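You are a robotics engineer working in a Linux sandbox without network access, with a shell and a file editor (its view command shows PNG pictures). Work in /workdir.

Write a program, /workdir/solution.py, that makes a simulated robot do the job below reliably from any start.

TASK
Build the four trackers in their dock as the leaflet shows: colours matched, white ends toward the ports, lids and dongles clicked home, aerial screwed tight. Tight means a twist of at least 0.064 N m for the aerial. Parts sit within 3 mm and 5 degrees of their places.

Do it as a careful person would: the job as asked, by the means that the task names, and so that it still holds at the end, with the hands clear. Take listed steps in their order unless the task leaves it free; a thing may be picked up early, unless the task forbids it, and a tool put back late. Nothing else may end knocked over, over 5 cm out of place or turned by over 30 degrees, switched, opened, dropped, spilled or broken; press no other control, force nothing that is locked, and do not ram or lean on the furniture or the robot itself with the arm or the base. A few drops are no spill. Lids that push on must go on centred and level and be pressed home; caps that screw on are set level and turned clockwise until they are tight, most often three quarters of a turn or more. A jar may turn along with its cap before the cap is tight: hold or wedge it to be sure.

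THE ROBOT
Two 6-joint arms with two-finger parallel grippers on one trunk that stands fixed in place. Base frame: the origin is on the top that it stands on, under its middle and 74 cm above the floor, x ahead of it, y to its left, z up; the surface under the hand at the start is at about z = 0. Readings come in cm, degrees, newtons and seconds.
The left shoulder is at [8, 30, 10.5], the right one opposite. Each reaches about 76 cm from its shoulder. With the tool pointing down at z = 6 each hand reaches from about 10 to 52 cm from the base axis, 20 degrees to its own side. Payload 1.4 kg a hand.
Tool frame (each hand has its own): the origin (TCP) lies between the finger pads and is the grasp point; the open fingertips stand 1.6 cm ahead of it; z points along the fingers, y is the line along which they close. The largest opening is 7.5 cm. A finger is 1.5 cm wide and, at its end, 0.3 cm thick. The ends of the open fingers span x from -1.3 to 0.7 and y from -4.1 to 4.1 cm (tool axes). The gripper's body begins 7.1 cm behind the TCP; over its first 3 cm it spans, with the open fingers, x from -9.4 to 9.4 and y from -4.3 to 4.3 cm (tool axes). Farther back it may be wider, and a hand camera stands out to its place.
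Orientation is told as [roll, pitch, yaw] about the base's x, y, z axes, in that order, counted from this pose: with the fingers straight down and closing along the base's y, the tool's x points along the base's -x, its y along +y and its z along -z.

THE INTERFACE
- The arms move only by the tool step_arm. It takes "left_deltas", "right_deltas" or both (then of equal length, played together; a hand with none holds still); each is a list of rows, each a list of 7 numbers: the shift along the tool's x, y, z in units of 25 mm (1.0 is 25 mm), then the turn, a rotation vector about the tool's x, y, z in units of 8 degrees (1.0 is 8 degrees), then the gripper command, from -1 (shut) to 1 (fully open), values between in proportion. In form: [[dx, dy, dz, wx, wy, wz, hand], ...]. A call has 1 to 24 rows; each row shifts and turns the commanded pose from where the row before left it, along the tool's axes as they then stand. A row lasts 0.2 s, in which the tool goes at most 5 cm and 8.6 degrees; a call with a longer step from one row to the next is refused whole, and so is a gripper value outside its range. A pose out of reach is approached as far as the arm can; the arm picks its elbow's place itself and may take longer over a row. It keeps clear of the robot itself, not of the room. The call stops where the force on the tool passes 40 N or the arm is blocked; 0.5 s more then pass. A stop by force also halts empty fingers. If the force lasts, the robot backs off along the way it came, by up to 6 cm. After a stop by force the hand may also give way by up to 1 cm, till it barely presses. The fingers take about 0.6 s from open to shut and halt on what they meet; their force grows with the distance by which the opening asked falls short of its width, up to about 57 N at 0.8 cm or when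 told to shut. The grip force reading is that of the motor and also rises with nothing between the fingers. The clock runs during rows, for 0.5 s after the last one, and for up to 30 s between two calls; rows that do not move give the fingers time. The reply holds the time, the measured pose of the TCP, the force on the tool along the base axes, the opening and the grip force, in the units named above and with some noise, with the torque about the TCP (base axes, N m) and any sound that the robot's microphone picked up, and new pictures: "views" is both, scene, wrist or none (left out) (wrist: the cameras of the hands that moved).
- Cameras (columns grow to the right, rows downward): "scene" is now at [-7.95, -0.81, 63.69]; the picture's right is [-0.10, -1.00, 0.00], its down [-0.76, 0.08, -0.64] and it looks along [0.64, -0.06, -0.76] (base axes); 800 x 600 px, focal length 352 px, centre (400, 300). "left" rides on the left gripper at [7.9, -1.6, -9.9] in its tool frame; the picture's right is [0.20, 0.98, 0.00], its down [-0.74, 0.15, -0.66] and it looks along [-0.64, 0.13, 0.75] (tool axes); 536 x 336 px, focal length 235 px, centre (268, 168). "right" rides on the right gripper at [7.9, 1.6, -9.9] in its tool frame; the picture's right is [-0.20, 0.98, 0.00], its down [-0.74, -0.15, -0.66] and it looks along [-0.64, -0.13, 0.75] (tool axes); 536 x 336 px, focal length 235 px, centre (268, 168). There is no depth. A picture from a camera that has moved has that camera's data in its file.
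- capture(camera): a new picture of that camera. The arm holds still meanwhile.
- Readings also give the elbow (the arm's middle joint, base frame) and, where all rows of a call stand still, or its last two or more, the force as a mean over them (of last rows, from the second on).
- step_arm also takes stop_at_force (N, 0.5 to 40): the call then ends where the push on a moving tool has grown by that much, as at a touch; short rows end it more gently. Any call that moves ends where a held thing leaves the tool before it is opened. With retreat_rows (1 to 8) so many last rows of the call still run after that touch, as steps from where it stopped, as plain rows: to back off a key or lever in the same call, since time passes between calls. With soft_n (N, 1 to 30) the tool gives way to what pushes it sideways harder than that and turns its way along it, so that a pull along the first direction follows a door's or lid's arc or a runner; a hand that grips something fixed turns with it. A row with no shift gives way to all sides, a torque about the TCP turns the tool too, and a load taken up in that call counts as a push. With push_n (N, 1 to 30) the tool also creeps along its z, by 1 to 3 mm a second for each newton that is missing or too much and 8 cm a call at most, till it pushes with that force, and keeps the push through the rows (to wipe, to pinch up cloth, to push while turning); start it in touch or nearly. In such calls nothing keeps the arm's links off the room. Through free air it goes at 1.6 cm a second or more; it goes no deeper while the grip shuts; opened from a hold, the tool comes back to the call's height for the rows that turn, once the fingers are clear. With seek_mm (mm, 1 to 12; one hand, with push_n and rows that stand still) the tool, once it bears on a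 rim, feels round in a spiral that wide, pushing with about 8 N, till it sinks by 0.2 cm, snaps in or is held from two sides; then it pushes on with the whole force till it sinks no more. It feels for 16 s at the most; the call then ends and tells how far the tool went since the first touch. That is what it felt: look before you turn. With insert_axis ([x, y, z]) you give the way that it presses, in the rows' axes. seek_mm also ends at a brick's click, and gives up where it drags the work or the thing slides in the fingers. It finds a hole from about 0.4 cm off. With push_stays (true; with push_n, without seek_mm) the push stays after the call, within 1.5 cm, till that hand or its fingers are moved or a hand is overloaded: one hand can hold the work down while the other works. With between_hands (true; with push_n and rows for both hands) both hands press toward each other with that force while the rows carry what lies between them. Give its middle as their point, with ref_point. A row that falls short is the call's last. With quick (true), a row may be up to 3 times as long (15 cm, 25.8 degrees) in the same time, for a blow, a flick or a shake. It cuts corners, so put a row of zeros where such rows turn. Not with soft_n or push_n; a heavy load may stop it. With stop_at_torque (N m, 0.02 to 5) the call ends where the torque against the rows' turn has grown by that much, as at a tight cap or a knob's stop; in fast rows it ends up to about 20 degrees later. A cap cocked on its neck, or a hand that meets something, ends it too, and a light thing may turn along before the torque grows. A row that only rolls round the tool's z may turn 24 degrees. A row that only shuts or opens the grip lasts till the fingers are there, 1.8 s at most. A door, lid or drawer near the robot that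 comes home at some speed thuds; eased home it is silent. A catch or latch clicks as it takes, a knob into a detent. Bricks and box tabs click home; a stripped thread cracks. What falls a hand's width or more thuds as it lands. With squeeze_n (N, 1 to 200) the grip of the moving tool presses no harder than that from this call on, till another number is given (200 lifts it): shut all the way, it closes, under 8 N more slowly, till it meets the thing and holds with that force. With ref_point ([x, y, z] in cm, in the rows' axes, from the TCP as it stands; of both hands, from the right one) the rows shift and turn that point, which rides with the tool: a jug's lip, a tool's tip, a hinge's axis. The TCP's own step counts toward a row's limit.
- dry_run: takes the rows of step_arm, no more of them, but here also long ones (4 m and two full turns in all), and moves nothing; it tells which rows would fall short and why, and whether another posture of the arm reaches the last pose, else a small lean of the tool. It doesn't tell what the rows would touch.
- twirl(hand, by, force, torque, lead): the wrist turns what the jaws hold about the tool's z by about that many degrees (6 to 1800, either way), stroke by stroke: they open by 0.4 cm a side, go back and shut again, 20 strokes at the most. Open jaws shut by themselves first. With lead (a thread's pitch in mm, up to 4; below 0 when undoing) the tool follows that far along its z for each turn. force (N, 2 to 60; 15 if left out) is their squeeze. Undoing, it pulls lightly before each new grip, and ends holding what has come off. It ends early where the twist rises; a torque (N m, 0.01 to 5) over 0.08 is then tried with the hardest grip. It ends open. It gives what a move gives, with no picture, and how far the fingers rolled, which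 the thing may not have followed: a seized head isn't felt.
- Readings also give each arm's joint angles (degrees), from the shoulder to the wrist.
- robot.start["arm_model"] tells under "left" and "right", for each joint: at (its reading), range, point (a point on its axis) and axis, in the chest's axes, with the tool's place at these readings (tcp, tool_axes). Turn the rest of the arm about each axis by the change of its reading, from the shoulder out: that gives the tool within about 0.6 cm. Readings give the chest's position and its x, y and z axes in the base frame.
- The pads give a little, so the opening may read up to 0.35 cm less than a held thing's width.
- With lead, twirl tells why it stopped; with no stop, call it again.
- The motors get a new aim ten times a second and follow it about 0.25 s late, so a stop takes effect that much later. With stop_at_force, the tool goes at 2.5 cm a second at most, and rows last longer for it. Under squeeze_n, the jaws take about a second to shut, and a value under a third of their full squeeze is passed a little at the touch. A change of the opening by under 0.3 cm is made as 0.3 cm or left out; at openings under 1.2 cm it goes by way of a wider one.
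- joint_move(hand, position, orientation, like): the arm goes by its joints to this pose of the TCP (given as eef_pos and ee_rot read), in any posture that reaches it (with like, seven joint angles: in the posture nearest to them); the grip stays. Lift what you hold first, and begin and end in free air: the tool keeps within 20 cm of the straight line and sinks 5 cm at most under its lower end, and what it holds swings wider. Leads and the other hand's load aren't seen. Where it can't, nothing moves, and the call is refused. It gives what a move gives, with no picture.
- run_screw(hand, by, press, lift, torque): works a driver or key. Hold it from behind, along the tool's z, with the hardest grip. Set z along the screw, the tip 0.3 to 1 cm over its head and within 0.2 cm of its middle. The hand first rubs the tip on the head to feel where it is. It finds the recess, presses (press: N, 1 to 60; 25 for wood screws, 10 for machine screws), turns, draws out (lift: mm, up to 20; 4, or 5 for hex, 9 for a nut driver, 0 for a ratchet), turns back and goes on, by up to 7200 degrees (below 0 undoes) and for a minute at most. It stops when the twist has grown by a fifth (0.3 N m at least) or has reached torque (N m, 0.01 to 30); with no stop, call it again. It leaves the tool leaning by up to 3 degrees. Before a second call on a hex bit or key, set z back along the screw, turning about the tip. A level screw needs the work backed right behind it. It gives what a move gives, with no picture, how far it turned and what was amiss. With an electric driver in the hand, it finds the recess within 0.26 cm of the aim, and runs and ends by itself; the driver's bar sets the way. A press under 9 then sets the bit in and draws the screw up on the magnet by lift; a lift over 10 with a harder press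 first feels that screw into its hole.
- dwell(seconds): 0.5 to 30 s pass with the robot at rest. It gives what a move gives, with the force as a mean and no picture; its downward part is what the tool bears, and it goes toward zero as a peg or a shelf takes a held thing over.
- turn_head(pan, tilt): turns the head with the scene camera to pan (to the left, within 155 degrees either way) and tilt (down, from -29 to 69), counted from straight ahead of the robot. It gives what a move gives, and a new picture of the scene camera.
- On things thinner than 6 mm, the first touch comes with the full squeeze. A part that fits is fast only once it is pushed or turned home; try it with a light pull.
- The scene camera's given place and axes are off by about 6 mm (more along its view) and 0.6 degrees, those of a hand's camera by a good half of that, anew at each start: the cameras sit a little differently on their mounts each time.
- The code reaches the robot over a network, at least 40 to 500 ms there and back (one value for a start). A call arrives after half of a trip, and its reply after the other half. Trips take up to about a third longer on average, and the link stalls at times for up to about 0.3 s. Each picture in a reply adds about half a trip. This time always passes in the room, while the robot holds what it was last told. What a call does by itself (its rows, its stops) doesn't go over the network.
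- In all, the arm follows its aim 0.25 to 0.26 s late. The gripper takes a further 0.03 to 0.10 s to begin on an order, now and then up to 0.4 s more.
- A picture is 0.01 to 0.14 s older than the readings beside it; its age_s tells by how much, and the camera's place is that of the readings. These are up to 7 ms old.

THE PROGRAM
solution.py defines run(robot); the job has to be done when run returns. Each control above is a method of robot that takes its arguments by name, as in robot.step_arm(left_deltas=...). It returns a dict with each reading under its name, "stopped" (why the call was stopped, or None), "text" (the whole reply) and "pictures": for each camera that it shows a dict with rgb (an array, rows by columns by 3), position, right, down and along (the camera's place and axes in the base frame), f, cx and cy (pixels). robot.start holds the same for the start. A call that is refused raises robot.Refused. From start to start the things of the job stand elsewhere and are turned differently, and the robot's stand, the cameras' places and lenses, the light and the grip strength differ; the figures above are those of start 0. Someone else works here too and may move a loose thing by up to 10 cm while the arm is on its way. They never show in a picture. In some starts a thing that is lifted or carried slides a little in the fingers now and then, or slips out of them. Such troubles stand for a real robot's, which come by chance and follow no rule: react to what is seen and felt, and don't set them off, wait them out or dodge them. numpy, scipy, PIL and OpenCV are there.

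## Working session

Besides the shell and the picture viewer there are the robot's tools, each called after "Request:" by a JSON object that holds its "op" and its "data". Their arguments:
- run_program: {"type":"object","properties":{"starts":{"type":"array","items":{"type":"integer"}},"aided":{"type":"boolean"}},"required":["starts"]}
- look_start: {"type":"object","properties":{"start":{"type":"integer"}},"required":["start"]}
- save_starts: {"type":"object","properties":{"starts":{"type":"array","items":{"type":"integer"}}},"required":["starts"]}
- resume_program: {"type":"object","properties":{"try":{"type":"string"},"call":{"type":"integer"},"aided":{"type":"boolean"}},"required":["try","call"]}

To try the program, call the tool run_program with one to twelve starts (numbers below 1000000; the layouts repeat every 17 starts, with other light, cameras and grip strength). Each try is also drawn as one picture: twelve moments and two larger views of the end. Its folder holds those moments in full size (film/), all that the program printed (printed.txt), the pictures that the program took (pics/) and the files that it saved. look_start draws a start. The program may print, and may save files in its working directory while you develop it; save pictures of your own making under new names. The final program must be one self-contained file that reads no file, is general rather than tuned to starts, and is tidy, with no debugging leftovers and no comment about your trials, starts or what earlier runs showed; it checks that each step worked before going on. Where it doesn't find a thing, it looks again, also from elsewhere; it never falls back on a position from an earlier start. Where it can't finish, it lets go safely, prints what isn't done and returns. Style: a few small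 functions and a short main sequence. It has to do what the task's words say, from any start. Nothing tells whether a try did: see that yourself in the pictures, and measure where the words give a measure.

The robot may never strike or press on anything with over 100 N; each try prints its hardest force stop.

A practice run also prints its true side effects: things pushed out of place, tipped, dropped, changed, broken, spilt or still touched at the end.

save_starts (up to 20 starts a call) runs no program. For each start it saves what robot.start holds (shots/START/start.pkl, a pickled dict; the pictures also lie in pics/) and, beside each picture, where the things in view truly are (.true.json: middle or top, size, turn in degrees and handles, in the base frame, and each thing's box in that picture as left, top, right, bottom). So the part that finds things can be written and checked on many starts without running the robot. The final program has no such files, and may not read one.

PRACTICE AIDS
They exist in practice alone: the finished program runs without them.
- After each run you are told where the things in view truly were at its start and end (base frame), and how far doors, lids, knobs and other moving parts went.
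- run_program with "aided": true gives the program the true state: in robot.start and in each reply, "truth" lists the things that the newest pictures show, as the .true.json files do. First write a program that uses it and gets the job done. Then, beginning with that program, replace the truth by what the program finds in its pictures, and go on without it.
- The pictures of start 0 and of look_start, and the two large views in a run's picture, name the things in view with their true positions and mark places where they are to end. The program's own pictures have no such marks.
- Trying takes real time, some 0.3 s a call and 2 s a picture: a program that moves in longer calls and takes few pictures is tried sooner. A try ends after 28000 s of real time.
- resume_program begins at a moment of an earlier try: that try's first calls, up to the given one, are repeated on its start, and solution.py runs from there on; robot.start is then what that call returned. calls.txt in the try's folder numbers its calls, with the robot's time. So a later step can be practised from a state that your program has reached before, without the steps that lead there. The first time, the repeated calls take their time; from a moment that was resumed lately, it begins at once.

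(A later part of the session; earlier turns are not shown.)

```bash
cd /workdir; cat src/7_work.py
```

```text
# ---------------------------------------------------------------- Handling a part

FIRM, LIGHT = 45, 3  # squeezes: to carry a part, and to let it turn between the pads


def approach(cell, name, place):
    """Plans a move and brings its hand over the part, till a look from there bears the plan out."""
    for _ in range(6):
        move = plan(cell, cell.find(name), place)
        arm, (spare, high) = move.arm, berth(move.thing)
        cell.park(but=arm)
        cell.notice(arm.travel(arm.over(move.thing.T @ move.grasp.T, high), move.grasp.width + spare, look=True), 28)
        for thing in cell.loose:
            distance, angle = apart(thing.T, move.thing.T)
            if thing.name == name and distance < 1.5 and angle < 15:
                if pick_effort(arm, thing, move.grasp, cell.obstacles(arm, but=thing)) < NEVER:
                    return move._replace(thing=thing)
    raise Trouble('it is never where it was seen')


def straddle(cell, arm, thing, grasp):
    """Lowers the open fingers around a part, by a close look. Gives the part's pose."""
    shot, _ = arm.hover(shift(z=1.6) @ thing.T @ grasp.T)
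    seen = recognise(shot, thing.name, thing.T, doubt(.35, .35, .08, .5, .5, 2), cell.around(thing))
    if seen.quality < .45 or apart(seen.T, thing.T)[1] > 15:
        raise Trouble('it is not under the hand')
    arm.land(seen.T @ grasp.T)
    return seen.T


def take(cell, move):
    arm, grasp = move.arm, move.grasp
    T = straddle(cell, arm, move.thing, grasp)
    arm.grip(0, squeeze_n=FIRM)
    if abs(arm.read('width') + .1 - grasp.width) > .35:
        raise Trouble('the fingers did not close on it')
    offset = vector(inv(arm.tool()) @ T @ grasp.T) * [1, 0, 1, 0, 1, 0]
    arm.held = Thing(move.thing.name, pose(offset) @ inv(grasp.T))
    cell.loose.remove(move.thing)
    arm.rise(3.5)


def release(arm, spare, high):
    """Takes the load off the hand, opens it and lifts it clear. Gives the picture from there."""
    arm.play((arm.reading(), 2))
    arm.held = None
    arm.grip(arm.read('width') + .2 + spare)
    return arm.rise(high, look=True)


def set_down(cell, arm, T):
    """Puts the held part on the table."""
    thing, tool = Thing(arm.held.name, T), T @ inv(arm.held.T)
    arm.travel(arm.over(tool, 3.3))
    legs, lag = arm.descent(shift(z=.3) @ tool)
    arm.play(*legs, (arm.solve(tool, [0, 0, -1.5], T[:3, 3]) + lag, 3))
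    cell.loose.append(thing)
    release(arm, *berth(thing))


def refit(cell, arm, shot, dock, guesses):
    """Fits the held part from each guess (a pose, its covariance and its pivot) and keeps the best fit. Tells how it agrees."""
    model, others = arm.held.model, [(DOCK, dock), *((thing.model, thing.T) for thing in cell.assembly(dock))]
    fits = [(*fit_model(shot, model, T, spread, others, pivot)[:2], T) for T, spread, pivot in guesses]
    T, agreed, _ = max(fits, key=lambda found: found[1] - .3 * apart(found[0], found[2])[0], default=(None, 0, None))
    if agreed > .45:
        arm.held = Thing(arm.held.name, inv(arm.tool()) @ T)
    return agreed


def sight(cell, arm, shot):
    """Finds the dock in a hand's picture, and how the part lies in the fingers. Gives the dock's pose."""
    if arm.read('width') < .6:
        raise Trouble('it has slipped from the fingers')
    dock = cell.sight_dock(shot, [Thing(arm.held.name, arm.tool() @ arm.held.T)])
    if dock is None:
        raise Trouble('the dock is not where it was')
    spreads = doubt(.1, .03, .1, .7, 1.5, .7), doubt(.4, .04, .4, 1, 7, 1)
    agreed = refit(cell, arm, shot, dock, [(arm.tool() @ arm.held.T, spread, arm.tool() @ PAD) for spread in spreads])
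    if agreed < .35 and arm.held.kind != 'dongle':
        raise Trouble('it is not to be seen in the fingers')
    return dock


def gauge(cell, arm, tilts):
    """Finds how a dongle lies in the fingers, with its plug set on the table: a picture alone does not tell how far it is."""
    touching = arm.touch_down()
    shot = arm.play((arm.command, 1), look=True)
    if arm.read('width') < .6:
        raise Trouble('it has slipped from the fingers')
    dock = cell.sight_dock(shot, [Thing(arm.held.name, arm.tool() @ arm.held.T)])
    dock, tool, guesses = cell.dock if dock is None else dock, arm.tool(), []
    for tilt in tilts:
        T = tool @ about(PAD[:3, 3], turn('y', tilt_of(arm.held.T) - tilt)) @ arm.held.T
        height = apply(inv(dock) @ T, grid((-.59, .59), (-.21, .21), [-2.2]))[:, 2].min() + DOCK_TOP
        if not touching:
            guesses.append((T, doubt(.3, .04, .3, 1, 7, 1), tool @ PAD))
        elif abs(height) < .9:
            T = shift(z=-height) @ T
            guesses.append((T, doubt(.35, .04, .03, 1, 7, 1), shift(*apply(T, [0, 0, -2.2])) @ turn('z', yaw_of(tool))))
    if refit(cell, arm, shot, dock, guesses) <= .45:
        raise Trouble('it is not to be seen in the fingers')
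    return touching


def stand_up(cell, move):
    """Swings a dongle's plug down: it is held lightly and pushed against the side of the dock."""
    arm, end = move.arm, move.final.tilt
    for _ in range(4):
        start, found = tilt_of(arm.held.T), plan_swing(cell, move, arm.held.T)
        if not found:
            break
        wall, poses = found
        out = wall[:3, 1]
        arm.travel(arm.over(shift(*1.5 * out) @ poses[0], 3.5))
        arm.land(shift(*.6 * out) @ poses[0])
        arm.grip(0, squeeze_n=LIGHT)
        arm.play(*((arm.solve(T, -1.3 * out, apply(T, PAD[:3, 3])), 3) for T in poses), lenient=True)
        for _ in range(10):
            short = (arm.tool() @ PAD - poses[-1] @ PAD)[:3, 3] @ out
            if short < .12:
                break
            arm.play((arm.solve(shift(*-max(.8 * short, .25) * out) @ arm.tool(arm.command)), 2))
        arm.grip(0, squeeze_n=FIRM)
        arm.play((arm.solve(shift(*2 * out + [0, 0, .5]) @ poses[-1]), 4))
        touching = gauge(cell, arm, start + np.linspace(.3, 1.3, 7) * (end - start))
        arm.rise(4)
        tilt = tilt_of(arm.held.T)
        tool = shift(z=SEATS['dongle'].rest) @ cell.dock @ move.goal @ grasp_of(move.thing, move.final.yaw, tilt).T
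        if touching and (abs(tilt - end) < 7 or abs(tilt - end) < 16 and effort(arm, tool, cell.obstacles(arm), move.grasp.width, 3) < 9):
            return
    raise Trouble('it does not stand up in the fingers')


# ---------------------------------------------------------------- Fitting a part into the dock

def cornered(part, foot, signs, offset, height, tilted):
    """The tool's pose for a held part, off its place and dipped toward one corner of its foot."""
    corner = np.array(SEATS[part.kind].corner)
    lean = tilted * signs * (corner != 0) * np.minimum(14, 5.4 / np.maximum(abs(corner), .1))
    dip = about([*signs * abs(corner), 0], turn('y', lean[0]) @ turn('x', -lean[1]))
    return foot @ shift(*offset * signs * np.sign(corner), height) @ dip @ shift(z=part.model.half[2]) @ inv(part.T)


def feel_in(cell, arm, place, lag):
    """Dips one corner of the held part over the rim, works it into that corner and levels it. Tells if it sank in.

    The pushes go along x and y by turns: a slanting one would stick on the first wall that it meets.
    """
    part, seat = arm.held, SEATS[arm.held.kind]
    foot, depth = place @ shift(z=seat.rest - part.model.half[2]), seat.rim - seat.rest
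    blocks, width, options = cell.obstacles(arm), arm.read('width'), []
    pushes = [(3.5, 0, 4), (3.5, 0, 1), (0, 0, 2), (0, 3.5, 4), (0, 3.5, 1), (0, 0, 2)] * 2 * any(seat.corner)
    stages = [(-.25, depth - .2, 1, [0, 0, -2.5], 3), *((0, depth - .2, 1, [x, y, -2.5], rows) for x, y, rows in pushes),
              (0, depth - .2, 0, [.7, .7, -3], 5), (0, 0, 0, [0, 0, -4], 3)]
    for signs in grid((-1, 1), (-1, 1)):
        axes = foot[:3, :3] * [*signs * np.sign(seat.corner), 1]
        legs = [(arm.solve(cornered(part, foot, signs, *where), axes @ force, foot[:3, 3]) + lag, rows)
                for *where, force, rows in stages]
        start, room = cornered(part, foot, signs, -.25, depth + .1, 1), min(arm.self_clearance(q, width) for q, _ in legs[:7])
        cost = effort(arm, shift(z=-.3) @ start, blocks, width, 1.7) + 20 * max(0, .5 - room)
        options.append((cost + cell.whim(), arm.descent(start, lag)[0] + legs))
    arm.play(*min(options, key=lambda option: option[0])[1], lenient=True)
    miss = (inv(place) @ arm.tool() @ part.T)[:3, 3]
    return norm(miss[:2]) < .3 and miss[2] - seat.rest < max(.25, depth / 2)


def click_home(cell, arm, place):
    """Presses the held part down, a little harder each time, till it is heard to snap in."""
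    tool, cell.sounds = arm.tool(), ''
    for force in SEATS[arm.held.kind].push + np.arange(0, 13, 4):
        if 'snap' not in cell.sounds:
            arm.play((arm.solve(tool, [0, 0, -force], place[:3, 3]), 5), lenient=True)
    arm.play((arm.solve(tool), 4))
    return 'snap' in cell.sounds


def insert(cell, arm, goal, click):
    """Brings the held part to its goal in the dock and lets go of it there. Gives the picture from above it."""
    name, seat = arm.held.name, SEATS[arm.held.kind]
    dock = sight(cell, arm, arm.travel(arm.over(cell.dock @ goal @ inv(arm.held.T), seat.rim + 2.5), look=True))
    for _ in range(6):
        lag = None
        for _ in range(2):
            shot, lag = arm.hover(shift(z=seat.rim + .7) @ dock @ goal @ inv(arm.held.T), lag)
            dock = sight(cell, arm, shot)
        if feel_in(cell, arm, dock @ goal, lag) and (not click or click_home(cell, arm, dock @ goal)):
            return release(arm, seat.spare, berth(arm.held)[1] - 1.5)
        cell.setbacks += 1
        arm.play((arm.reading(), 2))
        dock = sight(cell, arm, arm.rise(seat.rim + 1.5, look=True))
    raise Trouble('it does not go in')


def inspect(cell, shot, name, goal):
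    """Looks at a part that was put into the dock. Gives it as a loose thing if it is not seated."""
    dock = cell.sight_dock(shot, [Thing(name, cell.dock @ goal)])
    thing = Thing(name, (cell.dock if dock is None else dock) @ goal)
    seen = recognise(shot, name, thing.T, doubt(.15, .15, .15, 2, 2, 2), cell.around(thing))
    distance, angle = apart(seen.T, thing.T)
    return seen if seen.quality > .45 and (distance > .45 or angle > 7) else None


def install(cell, name, place):
    """Fetches a part and fits it, by way of other places where one grasp cannot do it."""
    for _ in range(8):
        move = approach(cell, name, place)
        take(cell, move)
        if move.aside:
            set_down(cell, move.arm, move.goal)
            continue
        if move.grasp.tilt != move.final.tilt:
            stand_up(cell, move)
        home = apart(move.goal, place)[0] < 1
        shot = insert(cell, move.arm, move.goal, click=home and SEATS[name[0]].push > 0)
        astray = inspect(cell, shot, name, move.goal)
        if home and not astray:
            return cell.fitted.append(Thing(name, move.goal))
        cell.loose.append(astray or Thing(name, cell.dock @ move.goal))
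    raise Trouble('it does not get to its place')


def tighten(cell):
    """Screws the aerial down till the wrist feels twice the twist that is asked for."""
    aerial = Thing(('aerial', None), cell.assembly()[0].T)
    options = []
    for arm in cell.arms:
        blocks = cell.obstacles(arm)
        costs = [pick_effort(arm, aerial, grasp_of(aerial, yaw, 0), blocks) for yaw in range(0, 360, 15)]
        options += [(np.roll(costs, -i + 5)[:11].sum() + 9 * costs[i] + cell.whim(), arm, 15 * i) for i in range(24)]
    _, arm, yaw = min(options, key=lambda option: option[0])
    grasp, (spare, high) = grasp_of(aerial, yaw, 0), berth(aerial)
    cell.park(but=arm)
    cell.sight_dock(arm.travel(arm.over(aerial.T @ grasp.T, high), grasp.width + spare, look=True))
    straddle(cell, arm, cell.assembly()[0], grasp)
    for _ in range(4):
        stopped = cell.call('twirl', hand=arm.name, by=720, force=20, torque=.13, lead=.7)['stopped']
        if stopped and 'rose to the torque' in stopped:
            break
    arm.anchor()
    arm.grip(grasp.width + spare)
    arm.rise(high)
    if not stopped or 'rose to the torque' not in stopped:
        raise Trouble('the aerial does not come tight')


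# ---------------------------------------------------------------- The job

def recover(cell):
    """Frees the hands, puts down what they hold, and parks the arms."""
    for arm in cell.arms:
        if abs(arm.command - PARK).max() > 4:
            if arm.held and arm.read('width') > .6:
                arm.rise(2.5)
                set_down(cell, arm, parking_spot(cell, arm))
            elif arm.tool()[2, 3] < 14:
                release(arm, 1, 4)
        arm.held = None
    cell.park()


def parking_spot(cell, arm):
    thing, blocks = Thing(arm.held.name, arm.tool() @ arm.held.T), cell.obstacles(arm)
    for T in free_spots(cell, thing):
        if effort(arm, T @ inv(arm.held.T), blocks, arm.read('width') + 1.4, 5) < 15:
            return T
    raise Trouble('there is no room to put it down')


def persist(cell, step, *arguments):
    """Does a step; after a mishap, looks at the table anew and tries again."""
    for attempts_left in range(5, -1, -1):
        try:
            return step(cell, *arguments)
        except Trouble as trouble:
            if not attempts_left:
                raise
            print(f'Trying again: {trouble}.')
            cell.setbacks += 1
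            recover(cell)
            cell.survey(tumbled=True)


def get_ready(cell):
    """Parks the arms, and learns where the things and the hands truly are."""
    for arm in cell.arms:
        arm.play((np.r_[arm.command[0], PARK[1], arm.command[2:]], 2), (PARK, 2))
    cell.survey()
    for arm in cell.arms:
        persist(cell, Cell.calibrate, arm)
    cell.park()
    cell.survey()


def run(robot):
    cell = Cell(robot)
    todo = [('aerial', None), *product(('shell', 'battery', 'lid', 'dongle'), BAYS)]
    try:
        get_ready(cell)
        cramped = lambda colour: norm(abs(apply(cell.dock, [BAYS.get(colour, 0), PORT_Y, 0])[:2] - [6, 0]) - [0, 30])
        todo.sort(key=lambda job: (list(SEATS).index(job[0]), cramped(job[1])))
        while todo:
            kind, colour = todo[0]
            cell.setbacks = 0
            persist(cell, install, (kind, colour) if (kind, colour) in STOCK else (kind, None), place_of(kind, colour))
            if kind == 'aerial':
                persist(cell, tighten)
            todo.pop(0)
        cell.park()
    except Trouble as trouble:
        print(f'Stopped, because {trouble}. Not done:', ', '.join(f'{colour or "the"} {kind}' for kind, colour in todo))
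        try:
            recover(cell)
        except Trouble as trouble:
            print(f'The arms stay where they are, because {trouble}.')
```

```bash
cd /workdir; cat src/3_vision.py
```

```text
# ---------------------------------------------------------------- Fitting a model to a picture

def tone(rgb):
    """Colour with its brightness played down, so that shading counts for less than paint."""
    return rgb - .6 * rgb.mean(-1, keepdims=True)


def tint(rgb):
    """Colour as saturation plus a little log brightness; the table's is zero."""
    light = rgb.mean(-1, keepdims=True)
    return (rgb - light) / (light + .12) + .25 * np.log(light + .05)


def sample(image, uv):
    flat = uv.reshape(-1, uv.shape[-2], 2).astype(np.float32)
    return cv2.remap(image, flat, None, cv2.INTER_LINEAR).reshape(uv.shape[:-1] + image.shape[2:])


class Shot:
    """A picture, balanced on the table's colour, with its camera's pose and a mask of what the robot leaves free."""

    def __init__(self, picture, camera, hidden=()):
        self.camera, self.T = camera, camera()
        self.f, self.centre = picture['f'], np.array([picture['cx'], picture['cy']]) - .5
        rgb = picture['rgb'].astype(np.float32)
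        self.free = np.zeros(rgb.shape[:2], np.float32)
        self.free[3:-3, 3:-3] = 1
        self.free = self.without(hidden)
        few = rgb[::4, ::4][self.free[::4, ::4] > 0]
        pale = few[few.min(1) >= min(.74, np.median(few.min(1) / (few.max(1) + 1))) * few.max(1)]
        self.rgb = rgb / np.median(pale[pale.sum(1) >= np.percentile(pale.sum(1), 55)], 0)
        self.tone = tone(self.rgb)

    def pixels(self, points):
        p = apply(inv(self.T), points)
        return p[..., :2] / np.maximum(p[..., 2:], .5) * self.f + self.centre

    def rays(self, uv):
        return unit(np.c_[(uv - self.centre) / self.f, np.ones(len(uv))]) @ self.T[:3, :3].T

    def shows(self, points):
        """The share of these points that is in view."""
        return np.mean(sample(self.free, self.pixels(points)[None])[0] * (apply(inv(self.T), points)[:, 2] > 1))

    def without(self, bodies):
        """The free mask, less the hulls of these sets of points."""
        free = self.free.copy()
        for points in bodies:
            points = points[apply(inv(self.T), points)[:, 2] > .5]
            if len(points):
                hull = cv2.convexHull(self.pixels(points).round().astype(np.int32))
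                cv2.fillConvexPoly(free, hull, 0)
                cv2.polylines(free, [hull], True, 0, 5)
        return free


def render(scene, eye, rays):
    depth, colour = np.full(len(rays), 1e5), np.ones((len(rays), 3))
    for model, T in scene:
        d, c = model.cast(T, eye, rays)
        colour[d < depth], depth = c[d < depth], np.minimum(d, depth)
    return depth, colour


def expected_edges(shot, model, T, others):
    """The model's points that should show as edges, their normals in the picture, and the steps in tone there."""
    eye, points = shot.T[:3, 3], apply(T, model.points)
    uv = shot.pixels(points)
    keep = sample(shot.free, uv[None])[0] > .99
    uv, points = uv[keep], points[keep]
    across = unit(shot.pixels(points + .01 * model.tangents[keep] @ T[:3, :3].T) - uv)[:, ::-1] * [1, -1]
    offsets = np.array([-1.4, -.05, .05, 1.4])[:, None, None]
    depth, colour = render([(model, T), *others], eye, shot.rays((uv + offsets * across).reshape(-1, 2)))
    depth, colour = depth.reshape(4, len(uv)), tone(colour).reshape(4, len(uv), 3)
    step = colour[2] - colour[1]
    size = norm(step, axis=1)
    good = ((abs(depth[1:3].min(0) - norm(points - eye, axis=1)) < .08) & (size > .19)
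            & (norm(colour[3] - colour[0] - step, axis=1) < .3 * size))
    return points[good], across[good], step[good]


def find_edges(shot, uv, across, step, reach):
    """Looks across each expected edge for its step; gives where that lies, and whether it was found."""
    s = np.arange(-reach - 1.25, reach + 1.26, .25)
    line = uv[:, None] + s[:, None] * across[:, None]
    profile = sum(sample(shot.tone, line + k * across[:, None, ::-1] * [1, -1]) for k in (-1, 0, 1)) / 3
    change, s, size = profile[:, 8:] - profile[:, :-8], s[4:-4], norm(step, axis=1)
    rise = (change * unit(step)[:, None]).sum(2)
    merit = np.minimum(rise, size[:, None]) + .1 * rise - .5 * np.sqrt(np.maximum((change ** 2).sum(2) - rise ** 2, 0))
    peak = (rise[:, 1:-1] >= rise[:, 2:]) & (rise[:, 1:-1] > rise[:, :-2]) & (sample(shot.free, line)[:, 5:-5] > .99)
    k, i = np.arange(len(uv)), np.where(peak, merit[:, 1:-1] * (1 - .4 * (s[1:-1] / reach) ** 2), -1).argmax(1) + 1
    window = np.clip(i[:, None] + np.arange(-4, 5), 0, len(s) - 1)
    weight = np.maximum(rise[k[:, None], window] - .6 * rise[k, i][:, None], 1e-9)
    offset = (weight * s[window]).sum(1) / weight.sum(1)
    return uv + offset[:, None] * across, peak[k, i - 1] & (merit[k, i] > .02 + .12 * size)


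def doubt(*spread):
    """The covariance of a pose that may be off by so many cm along, and so many degrees about, its axes."""
    return np.diag(np.r_[spread[:3], np.radians(spread[3:])] ** 2)


def sweep(shot, edges, pivot, covariance):
    """Tries many random moves about a pivot, ever finer; gives the pivot's pose that meets the edges best."""
    points, across, step = (a[::1 + len(a) // 150] for a in edges)
    points, root, best = apply(inv(pivot), points), np.linalg.cholesky(covariance), np.zeros(6)
    for scale, gap, count in ((1.2, 3.5, 2000), (.35, 2.2, 700), (.12, 1.5, 300)):
        draws = np.vstack([best, best + scale * rng.normal(size=(count, 6))])
        moves = draws @ root.T
        moved = points @ Rotation.from_rotvec(moves[:, 3:]).as_matrix().transpose(0, 2, 1) + moves[:, None, :3]
        uv = shot.pixels(apply(pivot, moved))
        change = sample(shot.tone, uv + gap * across) - sample(shot.tone, uv - gap * across)
        merit = np.maximum(1 - norm(change - .85 * step, axis=2) / norm(step, axis=1), 0) * sample(shot.free, uv)
        best = draws[(merit.mean(1) - .002 * (draws ** 2).sum(1)).argmax()]
    return pivot @ pose(root @ best)


def fit(shot, edges_at, T, covariance, pivot=None):
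    """Fits a pose near T to the edges in a picture. The covariance is that of the pivot, a frame fixed to it.

    Gives the pose, the share of edges that agree, and the information about the pivot's pose.
    """
    prior = shift(*T[:3, 3]) if pivot is None else pivot
    pivot, offset, firmness = prior, inv(prior) @ T, inv(covariance)
    for reach in (0, 3.5, 2, 1.5):
        edges = edges_at(pivot @ offset)
        if len(edges[0]) < 6:
            return T, 0., np.zeros((6, 6))
        if not reach:
            pivot = sweep(shot, edges, pivot, covariance)
            continue
        points, across = apply(inv(pivot), edges[0]), edges[1]
        target, found = find_edges(shot, shot.pixels(edges[0]), across, edges[2], reach)
        for scale in np.geomspace(reach / 2, max(.4, reach / 6), 5):
            to_camera = inv(shot.T) @ pivot
            p = apply(to_camera, points)
            miss = ((shot.pixels(apply(pivot, points)) - target) * across).sum(1)
            pull = np.c_[across, -(across * p[:, :2]).sum(1) / p[:, 2]] * shot.f / p[:, 2:] @ to_camera[:3, :3]
            J = np.c_[pull, np.cross(points, pull)]
            weight = found / (1 + (miss / scale) ** 2) ** 2 / (2 * scale) ** 2
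            information = J.T * weight @ J
            gradient = J.T @ (weight * miss) + firmness @ vector(inv(prior) @ pivot)
            pivot = pivot @ pose(-np.linalg.solve(information + firmness, gradient))
    return pivot @ offset, np.mean(found & (abs(miss) < .8)), information


def fit_model(shot, model, T, covariance, others=(), pivot=None):
    return fit(shot, lambda T: expected_edges(shot, model, T, others), T, covariance, pivot)


def resemblance(seen, colour, strictness=1):
    """From 1 down to 0. Pale colours are told by their tinge, since a shadow changes their brightness."""
    light = np.array([seen.mean(), colour.mean()]) + .1
    tinge = (np.array([seen, colour]) + .1) / light[:, None] - 1
    off = strictness * norm(tinge[0] - tinge[1]) / (.03 + .04 / light[1] + .4 * norm(tinge[1]))
    return 1 / (1 + off ** 2 + (np.log(light[0] / light[1]) / .6) ** 2)


def likeness(shot, model, T):
    """How well the colours of a model's upper faces agree with the picture; small marks count for more than their area."""
    above, eye = T[:3, 3] + [0, 0, 1000], shot.T[:3, 3]
    rays = unit(grid(*[np.linspace(-1, 1, 41) * norm(model.half)] * 2, [-1000]))
    depth, colour = model.cast(T, above, rays)
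    patches = np.float32(colour.sum(1) * (depth < 1e5)).reshape(41, 41)
    inner = (cv2.morphologyEx(patches, cv2.MORPH_GRADIENT, np.ones((3, 3))).ravel() == 0) & (depth < 1e5)
    points, colour = above + rays[inner] * depth[inner, None], colour[inner]
    uv = shot.pixels(points)[None]
    free = sample(shot.free, uv)[0] > .99
    shown = free & (abs(model.cast(T, eye, unit(points - eye))[0] - norm(points - eye, axis=1)) < .05)
    seen, patches = sample(shot.rgb, uv)[0], [shown & (colour == c).all(1) for c in np.unique(colour[shown], axis=0)]
    marks = [resemblance(np.median(seen[patch], 0), colour[patch][0]) for patch in patches]
    return np.average(marks, weights=np.sqrt(np.sum(patches, 1))) * min(1, .3 + free.mean()) if marks else 0.


def merits(shot, model, poses):
    """How well each of several poses explains the patches of a picture in which they differ."""
    corners = np.vstack([shot.pixels(apply(T, CORNERS * model.half)) for T in poses])
    uv = grid(*np.linspace(corners.min(0) - 5, corners.max(0) + 5, 60).T)
    uv, area = uv[sample(shot.free, uv[None])[0] > .99], np.prod(uv[61] - uv[0])
    seen, merit = sample(shot.rgb, uv[None])[0] if len(uv) else np.zeros((0, 3)), np.zeros(len(poses))
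    colours = np.stack([model.cast(T, shot.T[:3, 3], shot.rays(uv))[1] for T in poses], 1)
    bare = (colours == 1).all((1, 2)) & (seen.min(1) > .75 * seen.max(1))
    table = np.median(seen[bare], 0) if bare.any() else 1
    for patch in np.unique(colours, axis=0):
        here = seen[(colours == patch).all((1, 2))]
        marks = [resemblance(np.median(here, 0) / table, colour, 2.2) for colour in patch]
        merit += np.log(marks) * len(here) / (len(here) + 40 / area)
    return merit


def recognise(shot, name, T, covariance, others=()):
    """Fits a thing near T, and finds out which way round it lies."""
    model = MODELS[name]
    T, agreed, _ = fit_model(shot, model, T, covariance, others)
    poses = [T @ twin for twin in twins(name[0])]
    merit = merits(shot, model, poses) if agreed and len(poses) > 1 else [0]
    if max(merit) > merit[0] + .15:
        T, agreed, _ = fit_model(shot, model, poses[np.argmax(merit)], doubt(.15, .15, .12, .7, .7, 3), others)
    return Thing(name, T, np.sqrt(agreed) * likeness(shot, model, T))


def camera_mount(picture, name):
    """The hand camera's pose on the tool, from the outline of the open fingers."""
    shot = Shot(picture, shift)
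    lines = [(1, 2, .1, .9, 8), (2, 3, .1, .55, 8), (4, 0, .3, .7, 3), (5, 4, .4, .94, 12), (0, 1, .5, .5, 1)]
    points, tangents = np.array([((FINGER[a] + t * (FINGER[b] - FINGER[a]) + [0, 3.75, 0]) * [1, s, 1],
                                  (FINGER[b] - FINGER[a]) * [s, 1, s])
                                 for s in (-1, 1) for a, b, *span in lines for t in np.linspace(*span)]).transpose(1, 0, 2)

    def edges_at(T):
        across = unit(shot.pixels(apply(T, points + .01 * tangents)) - shot.pixels(apply(T, points)))[:, ::-1] * [1, -1]
        return apply(T, points), across, np.full((len(points), 3), .25)
    T, quality, _ = fit(shot, edges_at, inv(MOUNT[name]), doubt(.2, .2, .45, .18, .18, .18), np.eye(4))
    return inv(T), quality


# ---------------------------------------------------------------- Finding things anywhere in a picture

CELL = .2
PLAN = np.stack(np.meshgrid(np.arange(-26, 82, CELL), np.arange(-86, 86, CELL), [0.], indexing='ij'), -1)[:, :, 0]
PALETTE = {**HUES, 'wood': WOOD, 'dark': (.3, .3, .33), 'table': (1, 1, 1), 'shade': (.72, .72, .72), 'tan': (1, .88, .7)}


class PlanView:
    """A picture laid flat on a level plane, with each cell named after the nearest colour of the palette."""

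    def __init__(self, shot, height, hidden=(), region=True):
        self.shot, self.points = shot, PLAN + [0, 0, height]
        uv, ahead = shot.pixels(self.points), (self.points - shot.T[:3, 3]) @ shot.T[:3, 2] > 1
        self.free = (sample(shot.without(hidden), uv) > .99) & ahead & region
        self.tint, self.label = np.zeros(PLAN.shape, np.float32), np.full(PLAN.shape[:2], -1)
        self.tint[self.free] = seen = tint(sample(shot.rgb, uv)[self.free])
        shades = tint(np.array(list(PALETTE.values())))
        self.label[self.free] = ((shades ** 2).sum(1) - 2 * seen @ shades.T).argmin(1)

    def blobs(self, colour, least, most):
        """The cells of each patch of a colour whose area lies between these bounds."""
        mask = cv2.morphologyEx(np.uint8(self.label == list(PALETTE).index(colour)), cv2.MORPH_OPEN, np.ones((2, 2)))
        _, index, stats, _ = cv2.connectedComponentsWithStats(cv2.morphologyEx(mask, cv2.MORPH_CLOSE, np.ones((3, 3))))
        return [np.argwhere(index[i:i + h, j:j + w] == n) + [i, j]
                for n, (j, i, w, h, area) in enumerate(stats) if n and least < area * CELL ** 2 < most]

    def draw(self, model, T, border=1):
        """How a model would show: the first cell of its window, which cells it covers, and their tints."""
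        eye, corners = self.shot.T[:3, 3], apply(T, CORNERS * model.half)
        flat = eye + (corners - eye) * ((self.points[0, 0, 2] - eye[2]) / np.minimum(corners[:, 2:] - eye[2], -3))
        cells = np.clip((flat - PLAN[0, 0])[:, :2] / CELL, border, np.array(PLAN.shape[:2]) - border - 2).astype(int)
        first, last = cells.min(0) - border, cells.max(0) + border + 2
        points = self.points[first[0]:last[0], first[1]:last[1]]
        depth, colour = model.cast(T, eye, unit(points.reshape(-1, 3) - eye))
        covered = (depth < 1e5).reshape(points.shape[:2])
        return first, covered, tint(colour * .9).reshape(points.shape) * covered[..., None]

    def window(self, first, size):
        return slice(first[0], first[0] + size[0]), slice(first[1], first[1] + size[1])

    def background(self, window):
        bare = self.tint[window][self.label[window] > list(PALETTE).index('dark')]
        return np.median(bare, 0) if len(bare) else np.zeros(3)

    def match(self, model, T, cells):
        """Slides a model over a patch: gives how much of the picture it explains at best, and its pose there."""
        first, covered, tints = self.draw(model, T)
        play = np.maximum((np.ptp(cells, axis=0) - covered.shape) // 2, 0) + 9
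        start = np.maximum(first - play, 0)
        window = self.window(start, covered.shape + 2 * play)
        picture = np.dstack([self.tint[window] - self.background(window), np.ones_like(self.free[window])])
        template = np.dstack([2 * tints, -(tints ** 2).sum(2)])
        gain = cv2.matchTemplate(np.float32(picture * self.free[window][..., None]), np.float32(template), cv2.TM_CCORR)
        best = np.unravel_index(gain.argmax(), gain.shape)
        return gain.max(), shift(*(start + best - first) * CELL) @ T

    def erase(self, model, T):
        first, covered, _ = self.draw(model, T, 3)
        window, near = self.window(first, covered.shape), cv2.dilate(np.uint8(covered), np.ones((5, 5))) > 0
        self.free[window][near], self.label[window][near] = False, -1


def explain(view, cells, names, tumbled):
    """The thing, out of these, that explains a patch best."""
    eye, middle = view.shot.T[:3, 3], view.points[tuple(cells.T)].mean(0)
    found = []
    for name in names:
        for unusual, rest in enumerate(resting_poses(name)[:None if tumbled else 1]):
            place = eye + (middle - eye) * (rest[2, 3] - eye[2]) / (middle[2] - eye[2])
            yaws = range(0, {'rack': 360, 'aerial': 1 if rest[2, 2] > .9 else 360}.get(name[0], 180), 18)
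            tries = [view.match(MODELS[name], shift(*place[:2]) @ turn('z', yaw) @ rest, cells) for yaw in yaws]
            found.append((*max(tries, key=lambda t: t[0]), name, unusual))
    best = max(gain for gain, *_ in found)
    things = [(recognise(view.shot, name, T, doubt(.25, .25, .12, .7, .7, 5)), unusual)
              for gain, T, name, unusual in found if gain > .85 * best]
    return max(things, key=lambda pair: pair[0].quality - .15 * bool(pair[1]), default=[None])[0]


def find_things(view, known=(), tumbled=False):
    """The loose things on the table, other than the known ones."""
    for thing in known:
        view.erase(thing.model, thing.T)
    searches = [('wood', 12, 110, [('rack', None)])]
    searches += [(colour, 7, 60, [('shell', colour), ('dongle', colour)]) for colour in HUES]
    searches += [('dark', 4, 110, [('lid', None), ('battery', None), ('aerial', None)])] * 2
    searches += [(colour, 1.5, 14, [('dongle', colour)]) for colour in HUES]
    things, tried = [], set()
    for colour, least, most, names in searches:
        for cells in view.blobs(colour, least, most):
            if (key := (*cells[0], len(cells))) not in tried and view.free[tuple(cells.T)].mean() > .6:
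                tried.add(key)
                thing = explain(view, cells, names, tumbled)
                if thing and thing.quality > .45:
                    things.append(thing)
                    view.erase(thing.model, thing.T)
    return things


def find_dock(shot):
    """Takes each coloured patch for one of the dock's marks, at every heading. Gives a pose and its merit."""
    view = PlanView(shot, DOCK_TOP)
    marks = {colour: [(x, -5.9), (x - 1.425, PORT_Y), (x + 1.425, PORT_Y)] for colour, x in BAYS.items()}
    probes = [(p, HUES[colour]) for colour in BAYS for p in marks[colour] + [(BAYS[colour] + s, -5.9) for s in (-1.4, 1.4)]]
    probes += [(p, GREY) for p in product((-13.6, -7, 0, 7, 13.6), (-5.7, 2))]
    points, wanted = np.array([p for p, _ in probes]), tint(np.array([c for _, c in probes]))
    turns = np.array([turn('z', yaw)[:2, :2].T for yaw in np.arange(0, 360, 1.5)])
    best = np.eye(4), 0.
    for colour in BAYS:
        for cells, mark in product(view.blobs(colour, .6, 8), marks[colour]):
            middle = PLAN[tuple(cells.T)].mean(0)[:2]
            seen = sample(view.tint, (((points - mark) @ turns + middle - PLAN[0, 0, :2]) / CELL)[..., ::-1])
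            merit = np.exp(-(norm(seen - wanted, axis=2) / .4) ** 2).mean(1)
            if merit.max() > best[1]:
                best = shift(*middle, DOCK_TOP) @ turn('z', 1.5 * merit.argmax()) @ shift(*-np.array(mark)), merit.max()
    return best


def find_leaflet(shot):
    """Searches for the leaflet's pattern of ink. Gives the pose of its foot (y points away) and its merit."""
    light = cv2.GaussianBlur(np.log(shot.rgb.mean(2) + .1), (0, 0), 2.5)
    points = apply(BOARD, np.pad(np.vstack([INK, PAPER]), ((0, 0), (0, 1))))
    pattern = unit(np.r_[np.full(len(INK), -1 / len(INK)), np.full(len(PAPER), 1 / len(PAPER))])
    tries = grid(np.arange(14, 68, 1.5), np.arange(-48, 48, 1.5), np.arange(-156, -23, 4))
    for step in (.5, .15, 0):
        merit = np.zeros(len(tries))
        for yaw in np.unique(tries[:, 2]):
            these = tries[:, 2] == yaw
            uv = shot.pixels(apply(turn('z', yaw), points) + (tries[these] * [1, 1, 0])[:, None])
            seen, free = sample(light, uv), sample(shot.free, uv)
            seen = (seen - (seen * free).sum(1, keepdims=True) / (free.sum(1, keepdims=True) + 1e-6)) * free
            merit[these] = seen @ pattern / np.hypot(norm(seen, axis=1), .4)
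        best = tries[merit.argmax()]
        tries = best + grid(*[range(-5, 6)] * 3) * [step, step, 2.5 * step]
    return shift(*best[:2]) @ turn('z', best[2]), merit.max()
```

```bash
cd /workdir; cat dbg.py dev_solution.py sm.py tp3.py tp4.py fake.py mk.sh
```

```text
"""development wrapper: logs what prog does to o.txt, keeps checkpoints and overlays"""
import sys,os,time,pickle,traceback,builtins
os.environ['OMP_NUM_THREADS']='1'
import prog
from prog import *
np.set_printoptions(precision=2,suppress=True,linewidth=200)
OUT=open('o.txt','w',buffering=1); S={'n':0,'cell':None,'truth':[],'im':0,'depth':0,'pic':0,'t0':time.time()}
SKIP=('left_','right_','time','chest','head','left joints','right joints')
def say(*a): builtins.print('%4d %5.0f'%(S['n'],S['cell'].reply['time'] if S['cell'] else 0)+' '*S['depth'],*a,file=OUT)
def pr(*a): say('PRINT',*a); builtins.print(S['n'],*a)
prog.print=pr
def err(A,B):
    v=vector(inv(A)@B); return 'mm %s deg %s'%(np.round(v[:3]*10,1).tolist(),np.degrees(v[3:]).round(1).tolist())
def truth(name,T):
    L=[t for t in S['truth'] if name[0] in t['name'] and 'holder' not in t['name'] and (not name[1] or name[1] in t['name'])]
    return min(L,key=lambda t:norm(np.array(t['centre'])-T[:3,3]),default=None)
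def tdock():
    d=[t for t in S['truth'] if 'dock' in t['name']]
    if d: S['dock']=shift(*d[0]['centre'][:2],2.5)@turn('z',d[0]['yaw'])
    return S.get('dock')
def vs(name,T):
    t=truth(name,T)
    return 'no truth' if t is None else 'true-est %s yaw %.0f/%.0f tilt %s'%(((np.array(t['centre'])-T[:3,3])*10).round(1).tolist(),t['yaw'],yaw_of(T),t['tilt'])
def indock(name,goal):
    D=tdock()
    if D is None: return 'no truth'
    t=truth(name,D@goal)
    return 'no truth' if t is None else 'TRUE off %s yaw %.0f tilt %s'%(((apply(inv(D),t['centre'])-goal[:3,3])*10).round(1).tolist(),(t['yaw']-yaw_of(D@goal)+180)%360-180,t['tilt'])
def overlay(shot,items,tag,crop=True):
    im=np.uint8(np.clip(shot.rgb*170*(.6+.4*shot.free[...,None]),0,255)); sc=2
    im=cv2.resize(im,None,fx=sc,fy=sc,interpolation=cv2.INTER_CUBIC)
    for k,(m,T) in enumerate(items):
        try: P=expected_edges(shot,m,T,[])[0]
        except Exception: continue
        for u,v in (shot.pixels(P)+.5)*sc-.5: cv2.circle(im,(int(round(u)),int(round(v))),1,[(255,0,255),(0,255,255)][k>0],-1)
    S['im']+=1; cv2.putText(im,'%d %s'%(S['im'],tag),(8,26),0,.9,(0,0,255),2); os.makedirs('ov',exist_ok=True)
    cv2.imwrite('ov/%03d.jpg'%S['im'],im[...,::-1],[1,80]); return 'im%d'%S['im']
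def keep(tag,shot,**k):
    cam=shot.camera; shot.camera=None; os.makedirs('sh',exist_ok=True)
    d=dict(shot.__dict__); d['rgb']=np.float16(d['rgb']); d['free']=np.uint8(d['free']); del d['tone']
    pickle.dump((tag,d,k),open('sh/%03d.pkl'%(S['im']),'wb')); shot.camera=cam
def wrap(owner,name,before=None,after=None):
    f=getattr(owner,name)
    def g(*a,**k):
        x=before(*a,**k) if before else None; S['depth']+=1
        try: r=f(*a,**k)
        except Trouble as e:
            S['depth']-=1; say('!!',name,e); raise
        S['depth']-=1
        if after: after(r,x,*a,**k)
        return r
    setattr(owner,name,g)
def a_call(r,x,c,control,**k):
    S['n']+=1; S['cell']=c
    if r.get('truth'): S['truth']=r['truth']
    t=[l for l in r['text'].split('\n') if not l.startswith(SKIP)]
    if (t and control!='turn_head' and any('picture' not in l for l in t)) or r['stopped']: say('>',control,r['stopped'],t,{h:r[h+'_force'] for h in SIDE if h+'_deltas' in k})
wrap(Cell,'call',None,a_call)
def b_sd(c,shot,others=()): return c.belief.copy(),getattr(c,'dock',None)
def a_sd(r,x,c,shot,others=()):
    if r is None: say('dock not seen',overlay(shot,[(DOCK,c.dock)],'nodock')); keep('dock',shot,dock=c.dock)
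    elif VERB: say('dock resid',err(c.dock,r),'step %.2f'%norm(c.belief-x[0]))
wrap(Cell,'sight_dock',b_sd,a_sd)
def a_survey(r,x,c,*a,**k):
    D=tdock(); say('survey',len(c.loose),'dock',err(D,c.dock) if D is not None else '', ' '.join('%s%s:%.2f'%((t.name[1] or '')[:1],t.kind[:3],t.quality) for t in c.loose))
wrap(Cell,'survey',None,a_survey)
wrap(Cell,'calibrate',lambda c,a:say('calibrate',a.name),lambda r,x,c,a:say('calibrated',(c.belief*UNKNOWN)[9:].reshape(2,18)[int(a.side<0)]))
wrap(Cell,'explore',lambda c:say('explore'))
def a_plan(m,x,c,things,place): say('plan %.1fs'%(time.time()-x),m.arm.name,m.thing.name,m.thing.T[:3,3].round(1),'q%.2f'%m.thing.quality,'yaw',m.grasp.yaw,'tilt',m.grasp.tilt,m.final.tilt,'cost %.1f'%m.cost,'ASIDE' if m.aside else '',m.goal[:2,3])
wrap(prog,'plan',lambda *a:time.time(),a_plan)
def a_str(T,x,c,arm,thing,grasp): say('straddle moved',err(thing.T,T),vs(thing.name,T),'landed',err(T@grasp.T,arm.tool()))
wrap(prog,'straddle',None,a_str)
def a_rec(r,x,shot,name,T,cov,others=()):
    who=sys._getframe(2).f_code.co_name
    if who in('straddle','inspect'):
        say(who,'q%.2f'%r.quality,err(T,r.T),overlay(shot,[(r.model,r.T)],who))
        if KEEP: keep(who,shot,name=name,T=T,cov=cov,others=[(next((n for n in MODELS if MODELS[n] is m),'dock'),X) for m,X in others],truth=S['truth'])
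wrap(prog,'recognise',None,a_rec)
wrap(prog,'take',None,lambda r,x,c,m:say('took w %.2f of %.2f'%(m.arm.read('width'),m.grasp.width),m.arm.read('grip_force')))
def a_refit(r,x,c,arm,shot,D,guesses):
    who=sys._getframe(2).f_code.co_name; T=arm.tool()@arm.held.T; t=truth(arm.held.name,T); TD=tdock()
    rel='' if t is None or TD is None else 'true-est in dock %s tilt %s/%.0f'%(((apply(inv(TD),t['centre'])-apply(inv(D),T[:3,3]))*10).round(1).tolist(),t['tilt'],np.degrees(np.arccos(T[2,2].clip(-1,1))))
    say(who,'%.2f'%r,'LOW' if r<=.45 else '',err(x,arm.held.T),rel,overlay(shot,[(arm.held.model,T),(DOCK,D)],who),'held %s tilt %.0f'%(arm.held.T[:3,3],tilt_of(arm.held.T)) if who=='gauge' else '')
    if KEEP: keep(who,shot,name=arm.held.name,held=x,tool=arm.tool(),dock=D,fitted=[(t.name,t.T) for t in c.fitted],guesses=guesses,truth=S['truth'])
wrap(prog,'refit',lambda c,arm,*a:arm.held.T,a_refit)
wrap(prog,'sight'); wrap(prog,'gauge'); wrap(prog,'stand_up'); wrap(prog,'approach')
wrap(Arm,'touch_down',lambda a:S['n'],lambda r,x,a:say('touch',r,S['n']-x))
wrap(prog,'feel_in',None,lambda r,x,c,arm,place,lag:say('feel_in',r,err(place,arm.tool()@arm.held.T)))
wrap(prog,'click_home',lambda c,a,p:S['n'],lambda r,x,c,arm,place:say('click',r,S['n']-x-1,err(place,arm.tool()@arm.held.T)))
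wrap(prog,'inspect',None,lambda r,x,c,shot,name,goal:say('INSPECT',name,'ASTRAY' if r else 'ok',indock(name,goal)))
wrap(prog,'set_down',lambda c,a,T:say('set down',T[:3,3]))
wrap(prog,'recover',lambda c:say('recover'))
wrap(prog,'tighten',lambda c:say('tighten'))
def state(c):
    d={k:v for k,v in c.__dict__.items() if k not in('robot','reply','arms','loose','fitted')}
    return d,[{k:v for k,v in a.__dict__.items() if k!='cell'} for a in c.arms],[[(t.name,t.T,t.quality) for t in L] for L in(c.loose,c.fitted)],S['n']
def b_install(c,name,place):
    say('=== install',name,place[0,3],'real %.0fs'%(time.time()-S['t0'])); os.makedirs('ck',exist_ok=True); pickle.dump(state(c),open('ck/%d.pkl'%S['n'],'wb'))
    if STOP and STOP(c,name): raise SystemExit
wrap(prog,'install',b_install)
def restore(robot,path):
    d,arms,(loose,fitted),S['n']=pickle.load(open(path,'rb')); c=Cell.__new__(Cell); c.__dict__.update(d,robot=robot,reply=robot.start,arms=[],loose=[Thing(*t) for t in loose],fitted=[Thing(*t) for t in fitted])
    for a in arms:
        x=Arm.__new__(Arm); x.__dict__.update(a,cell=c,balls=hand_balls(a['name'])); c.arms.append(x)
    S['cell']=c; return c
VERB,KEEP,STOP=False,False,None
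def main(robot,resume=None,first=None):
    try:
        if resume:
            c=restore(robot,resume); prog.get_ready=lambda cell:None; C=prog.Cell
            class Fake(C):
                def __new__(k,r): return c
            prog.Cell=Fake; inst=prog.install; done={tuple(t.T[:3,3].round(1)) for t in c.fitted}
            prog.install=lambda cell,name,place: None if tuple(place[:3,3].round(1)) in done else inst(cell,name,place)
            if done: prog.tighten=lambda cell:None
            if first: first(c)
        prog.run(robot)
    except SystemExit: pass
    except Exception: pr(traceback.format_exc()[-900:])
    say('END real %.0fs'%(time.time()-S['t0'])); builtins.print('calls',S['n'],'fitted',len(S['cell'].fitted),'real %.0fs'%(time.time()-S['t0']))
import sys
sys.path.insert(0, '/workdir')
import dbg
dbg.VERB, dbg.KEEP = True, True
def run(robot):
    dbg.main(robot)
"""summary of runs: sm.py run [pattern]"""
import sys,glob,re
pat=sys.argv[2] if len(sys.argv)>2 else r'!!|INSPECT|feel_in False|click|> (?!twirl)|tilt in hand|ASIDE|explore|END|not seen'
for d in sorted(glob.glob(f'/workdir/runs/{sys.argv[1]}*')):
    print('##',d.split('/')[-1]); last=''
    for l in open(d+'/o.txt'):
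        if re.search(pat,l):
            m=re.search(r'!! \w+ (.*)',l)
            if m and m[1]==last: continue
            last=m[1] if m else ''
            print(re.sub(' +',' ',l.strip())[:200])
from tp1 import *
import prog
class FCell(Cell):
    def __init__(c,s):
        c.dock,c.leaflet,out=layout(s); c.arms=[FArm(c,n) for n in SIDE]; c.loose=[Thing(n,T) for n,T in out]; c.fitted=[]; c.setbacks=0
def why(c,th,place,e,L):
    t=th[0]; print('  FAIL',t.name,t.T[:3,3].round(1),round(yaw_of(t.T)),e)
    if 'way' in str(e):
        tb=e.__traceback__
        while tb.tb_next: tb=tb.tb_next
        f=tb.tb_frame.f_locals; a=f['self']; print('   ',f['ends'].round(),[a.tool(q)[:3,3].round() for q in f['ends']],f['least'],a.held is not None, [round(slack(q)) for q in f['ends']]); return
    ends=endings(c,t,place); print('    ends',len(ends),[(m.arm.name[0],m.final.yaw,m.final.tilt,m.grasp.tilt,round(m.cost)) for m in ends[:5]])
    near=sorted((round(float(distances(t.T[None,:3,3],np.array(o.blocks())).min()),1),o.kind) for o in c.loose if o is not t)[:3]; print('    near',near,'leaf',apply(inv(c.leaflet),t.T[:3,3]).round(1),'dock',apply(inv(c.dock),t.T[:3,3]).round(1))
    sp,high=berth(t)
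    for a in c.arms:
        B=c.obstacles(a,t); o=[]
        for g in (upright_grasps(t) if t.T[2,2]>.7 else lying_grasps(t)):
            Q=[a.solve(shift(z=z)@t.T@g.T) for z in(0,.7,high/2,high)]
            if slack(Q[0])>-3: o.append('%d,%d:%.0f/%.0f/%.1f/%.1f'%(g.yaw,g.tilt,slack(Q[0]),slack(Q[3]),a.clearance(Q[0],B,g.width+sp),min(a.clearance(q,B,g.width+sp) for q in Q[1:])))
        if o: print('    ',a.name,*o[:26])
def sim(s,verbose=False):
    c=FCell(s); o=[]; t0=time.time(); hi=0
    def go(arm,h,T,op):
        nonlocal hi
        for a in c.arms:
            if a is not arm and abs(a.command-PARK).max()>1: a.route(PARK,a.opening,1.5); a.command=PARK.copy()
        q=arm.over(T,h); p=arm.route(q,op,1.5); arm.command=q; arm.opening=op; hi=max(hi,len(p)); return len(p)
    for kind in SEATS:
        cols=[None] if kind=='aerial' else sorted(BAYS,key=lambda k:norm(abs(apply(c.dock,[BAYS[k],4.4,0])[:2]-[6,0])-[0,30]))
        for col in cols:
            name=(kind,col if kind in('shell','dongle') else None); place=place_of(kind,col); txt=''
            try:
                for stage in range(4):
                    th=[t for t in c.loose if t.name==name]
                    if not th: txt='absent'; break
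                    m=plan(c,th,place); sp,high=berth(m.thing)
                    n1=go(m.arm,high,m.thing.T@m.grasp.T,m.grasp.width+sp); c.loose.remove(m.thing); m.arm.held=Thing(name,inv(m.grasp.T)); m.arm.opening=m.grasp.width
                    if m.grasp.tilt!=m.final.tilt:
                        wall,poses=plan_swing(c,m,inv(m.grasp.T)); go(m.arm,3.5,shift(*1.5*wall[:3,1])@poses[0],m.grasp.width); m.arm.command=m.arm.over(poses[-1],3.5); m.arm.held=Thing(name,inv(m.final.T))
                    G=m.goal if m.aside else c.dock@m.goal
                    n2=go(m.arm,3.3,G@m.final.T,m.grasp.width); m.arm.held=None; m.arm.command=m.arm.over(G@m.final.T,high)
                    txt+='%s%d%s(%.0f)'%(m.arm.name[0].upper() if m.aside else m.arm.name[0],m.grasp.tilt,'>%d'%m.final.tilt if m.final.tilt!=m.grasp.tilt else '',m.cost)
                    if not m.aside and norm(m.goal[:3,3]-place[:3,3])<.1: c.fitted.append(Thing(name,place)); break
                    c.loose.append(Thing(name,G)); txt+='+'
            except Trouble as e:
                txt+='!!'+str(e)[:22]; 
                if verbose: why(c,th,place,e,locals())
                for a in c.arms: a.held=None; a.command=PARK.copy()
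            o.append(txt)
        o.append('|')
    print(s,'%.0fs'%(time.time()-t0),*o,flush=True)
if __name__=='__main__':
    for s in list(map(int,sys.argv[1:])) or range(17): sim(s,True)
from tp3 import *
def detail(c,a,tool,op,but):
    q=a.solve(tool); F=a.frames(q); B=c.obstacles(a,but)
    hand=apply(F[6],a.balls[:,:3]+a.balls[:,4:]*[0,op/2,0]); D=distances(hand,B)-a.balls[:,3]; i,j=np.unravel_index(D.argmin(),D.shape)
    limb = np.vstack([np.linspace(apply(F[2], [-4, 0, 0]), F[3, :3, 3], 5), F[[2, 4], :3, 3]]); L=distances(limb,B)-4.5; k,l=np.unravel_index(L.argmin(),L.shape)
    z=hand[:,2]-a.balls[:,3]
    print('q',q.round(),'blk %.1f'%D.min(),B[i,9:].round(1),a.balls[j].round(1),'table %.1f'%z.min(),a.balls[z.argmin()].round(1),'limb %.1f'%L.min(),B[k,9:].round(1),l,'all %.1f'%a.clearance(q,B,op))
if __name__=='__main__':
  for s,n in((8,'red'),(16,'red'),(6,'yellow')):
    c=FCell(s); t=[t for t in c.loose if t.name==('dongle',n)][0]
    for y,tl in((270,-120),(90,120),(90,105),(270,-105)):
        g=grasp_of(t,y,tl); detail(c,c.arms[1],t.T@g.T,3,t)
"""offline layouts for the planner"""
import pickle,os
from prog import *
from lay import *
from tv2 import tname
import tv2
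def layout(s):
    f=f'/workdir/v/lay{s}.pkl'
    if not os.path.exists(f):
        from tv1 import shot_of
        keep=tv2.run(s); th=truths(s); out=[]
        for t in th:
            n=tname(t)
            if n:
                T=shift(*t['centre'])@turn('z',t['yaw'])
                if n[0]=='dongle': T=T@(turn('x',90) if t['centre'][2]<.8 else turn('x',90)@turn('z',90))
                out.append((n,T))
        for k in keep:
            if k.quality>.6 and sum(n==k.name for n,_ in out)<STOCK[k.name] and all(norm(T[:2,3]-k.T[:2,3])>3.5 or n!=k.name for n,T in out): out.append((k.name,k.T))
        d=[t for t in th if 'dock' in t['name']][0]; W=shift(*d['centre'][:2],2.5)@turn('z',d['yaw'])
        l=[t for t in th if t['name']=='leaflet']
        if l: L=shift(*l[0]['centre'][:2])@turn('z',l[0]['yaw'])@shift(0,-9.65)
        else: L=max([find_leaflet(shot_of(views(s)[i])) for i in(4,5,6)],key=lambda x:x[1])[0]
        pickle.dump((W,L,out),open(f,'wb'))
    return pickle.load(open(f,'rb'))
if __name__=='__main__':
    for s in range(17):
        W,L,out=layout(s); print(s,len(out),W[:2,3],round(yaw_of(W)),L[:2,3].round(),round(yaw_of(L)))
#!/bin/bash
cd /workdir && cat src/[1-9]_*.py > prog.py
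```

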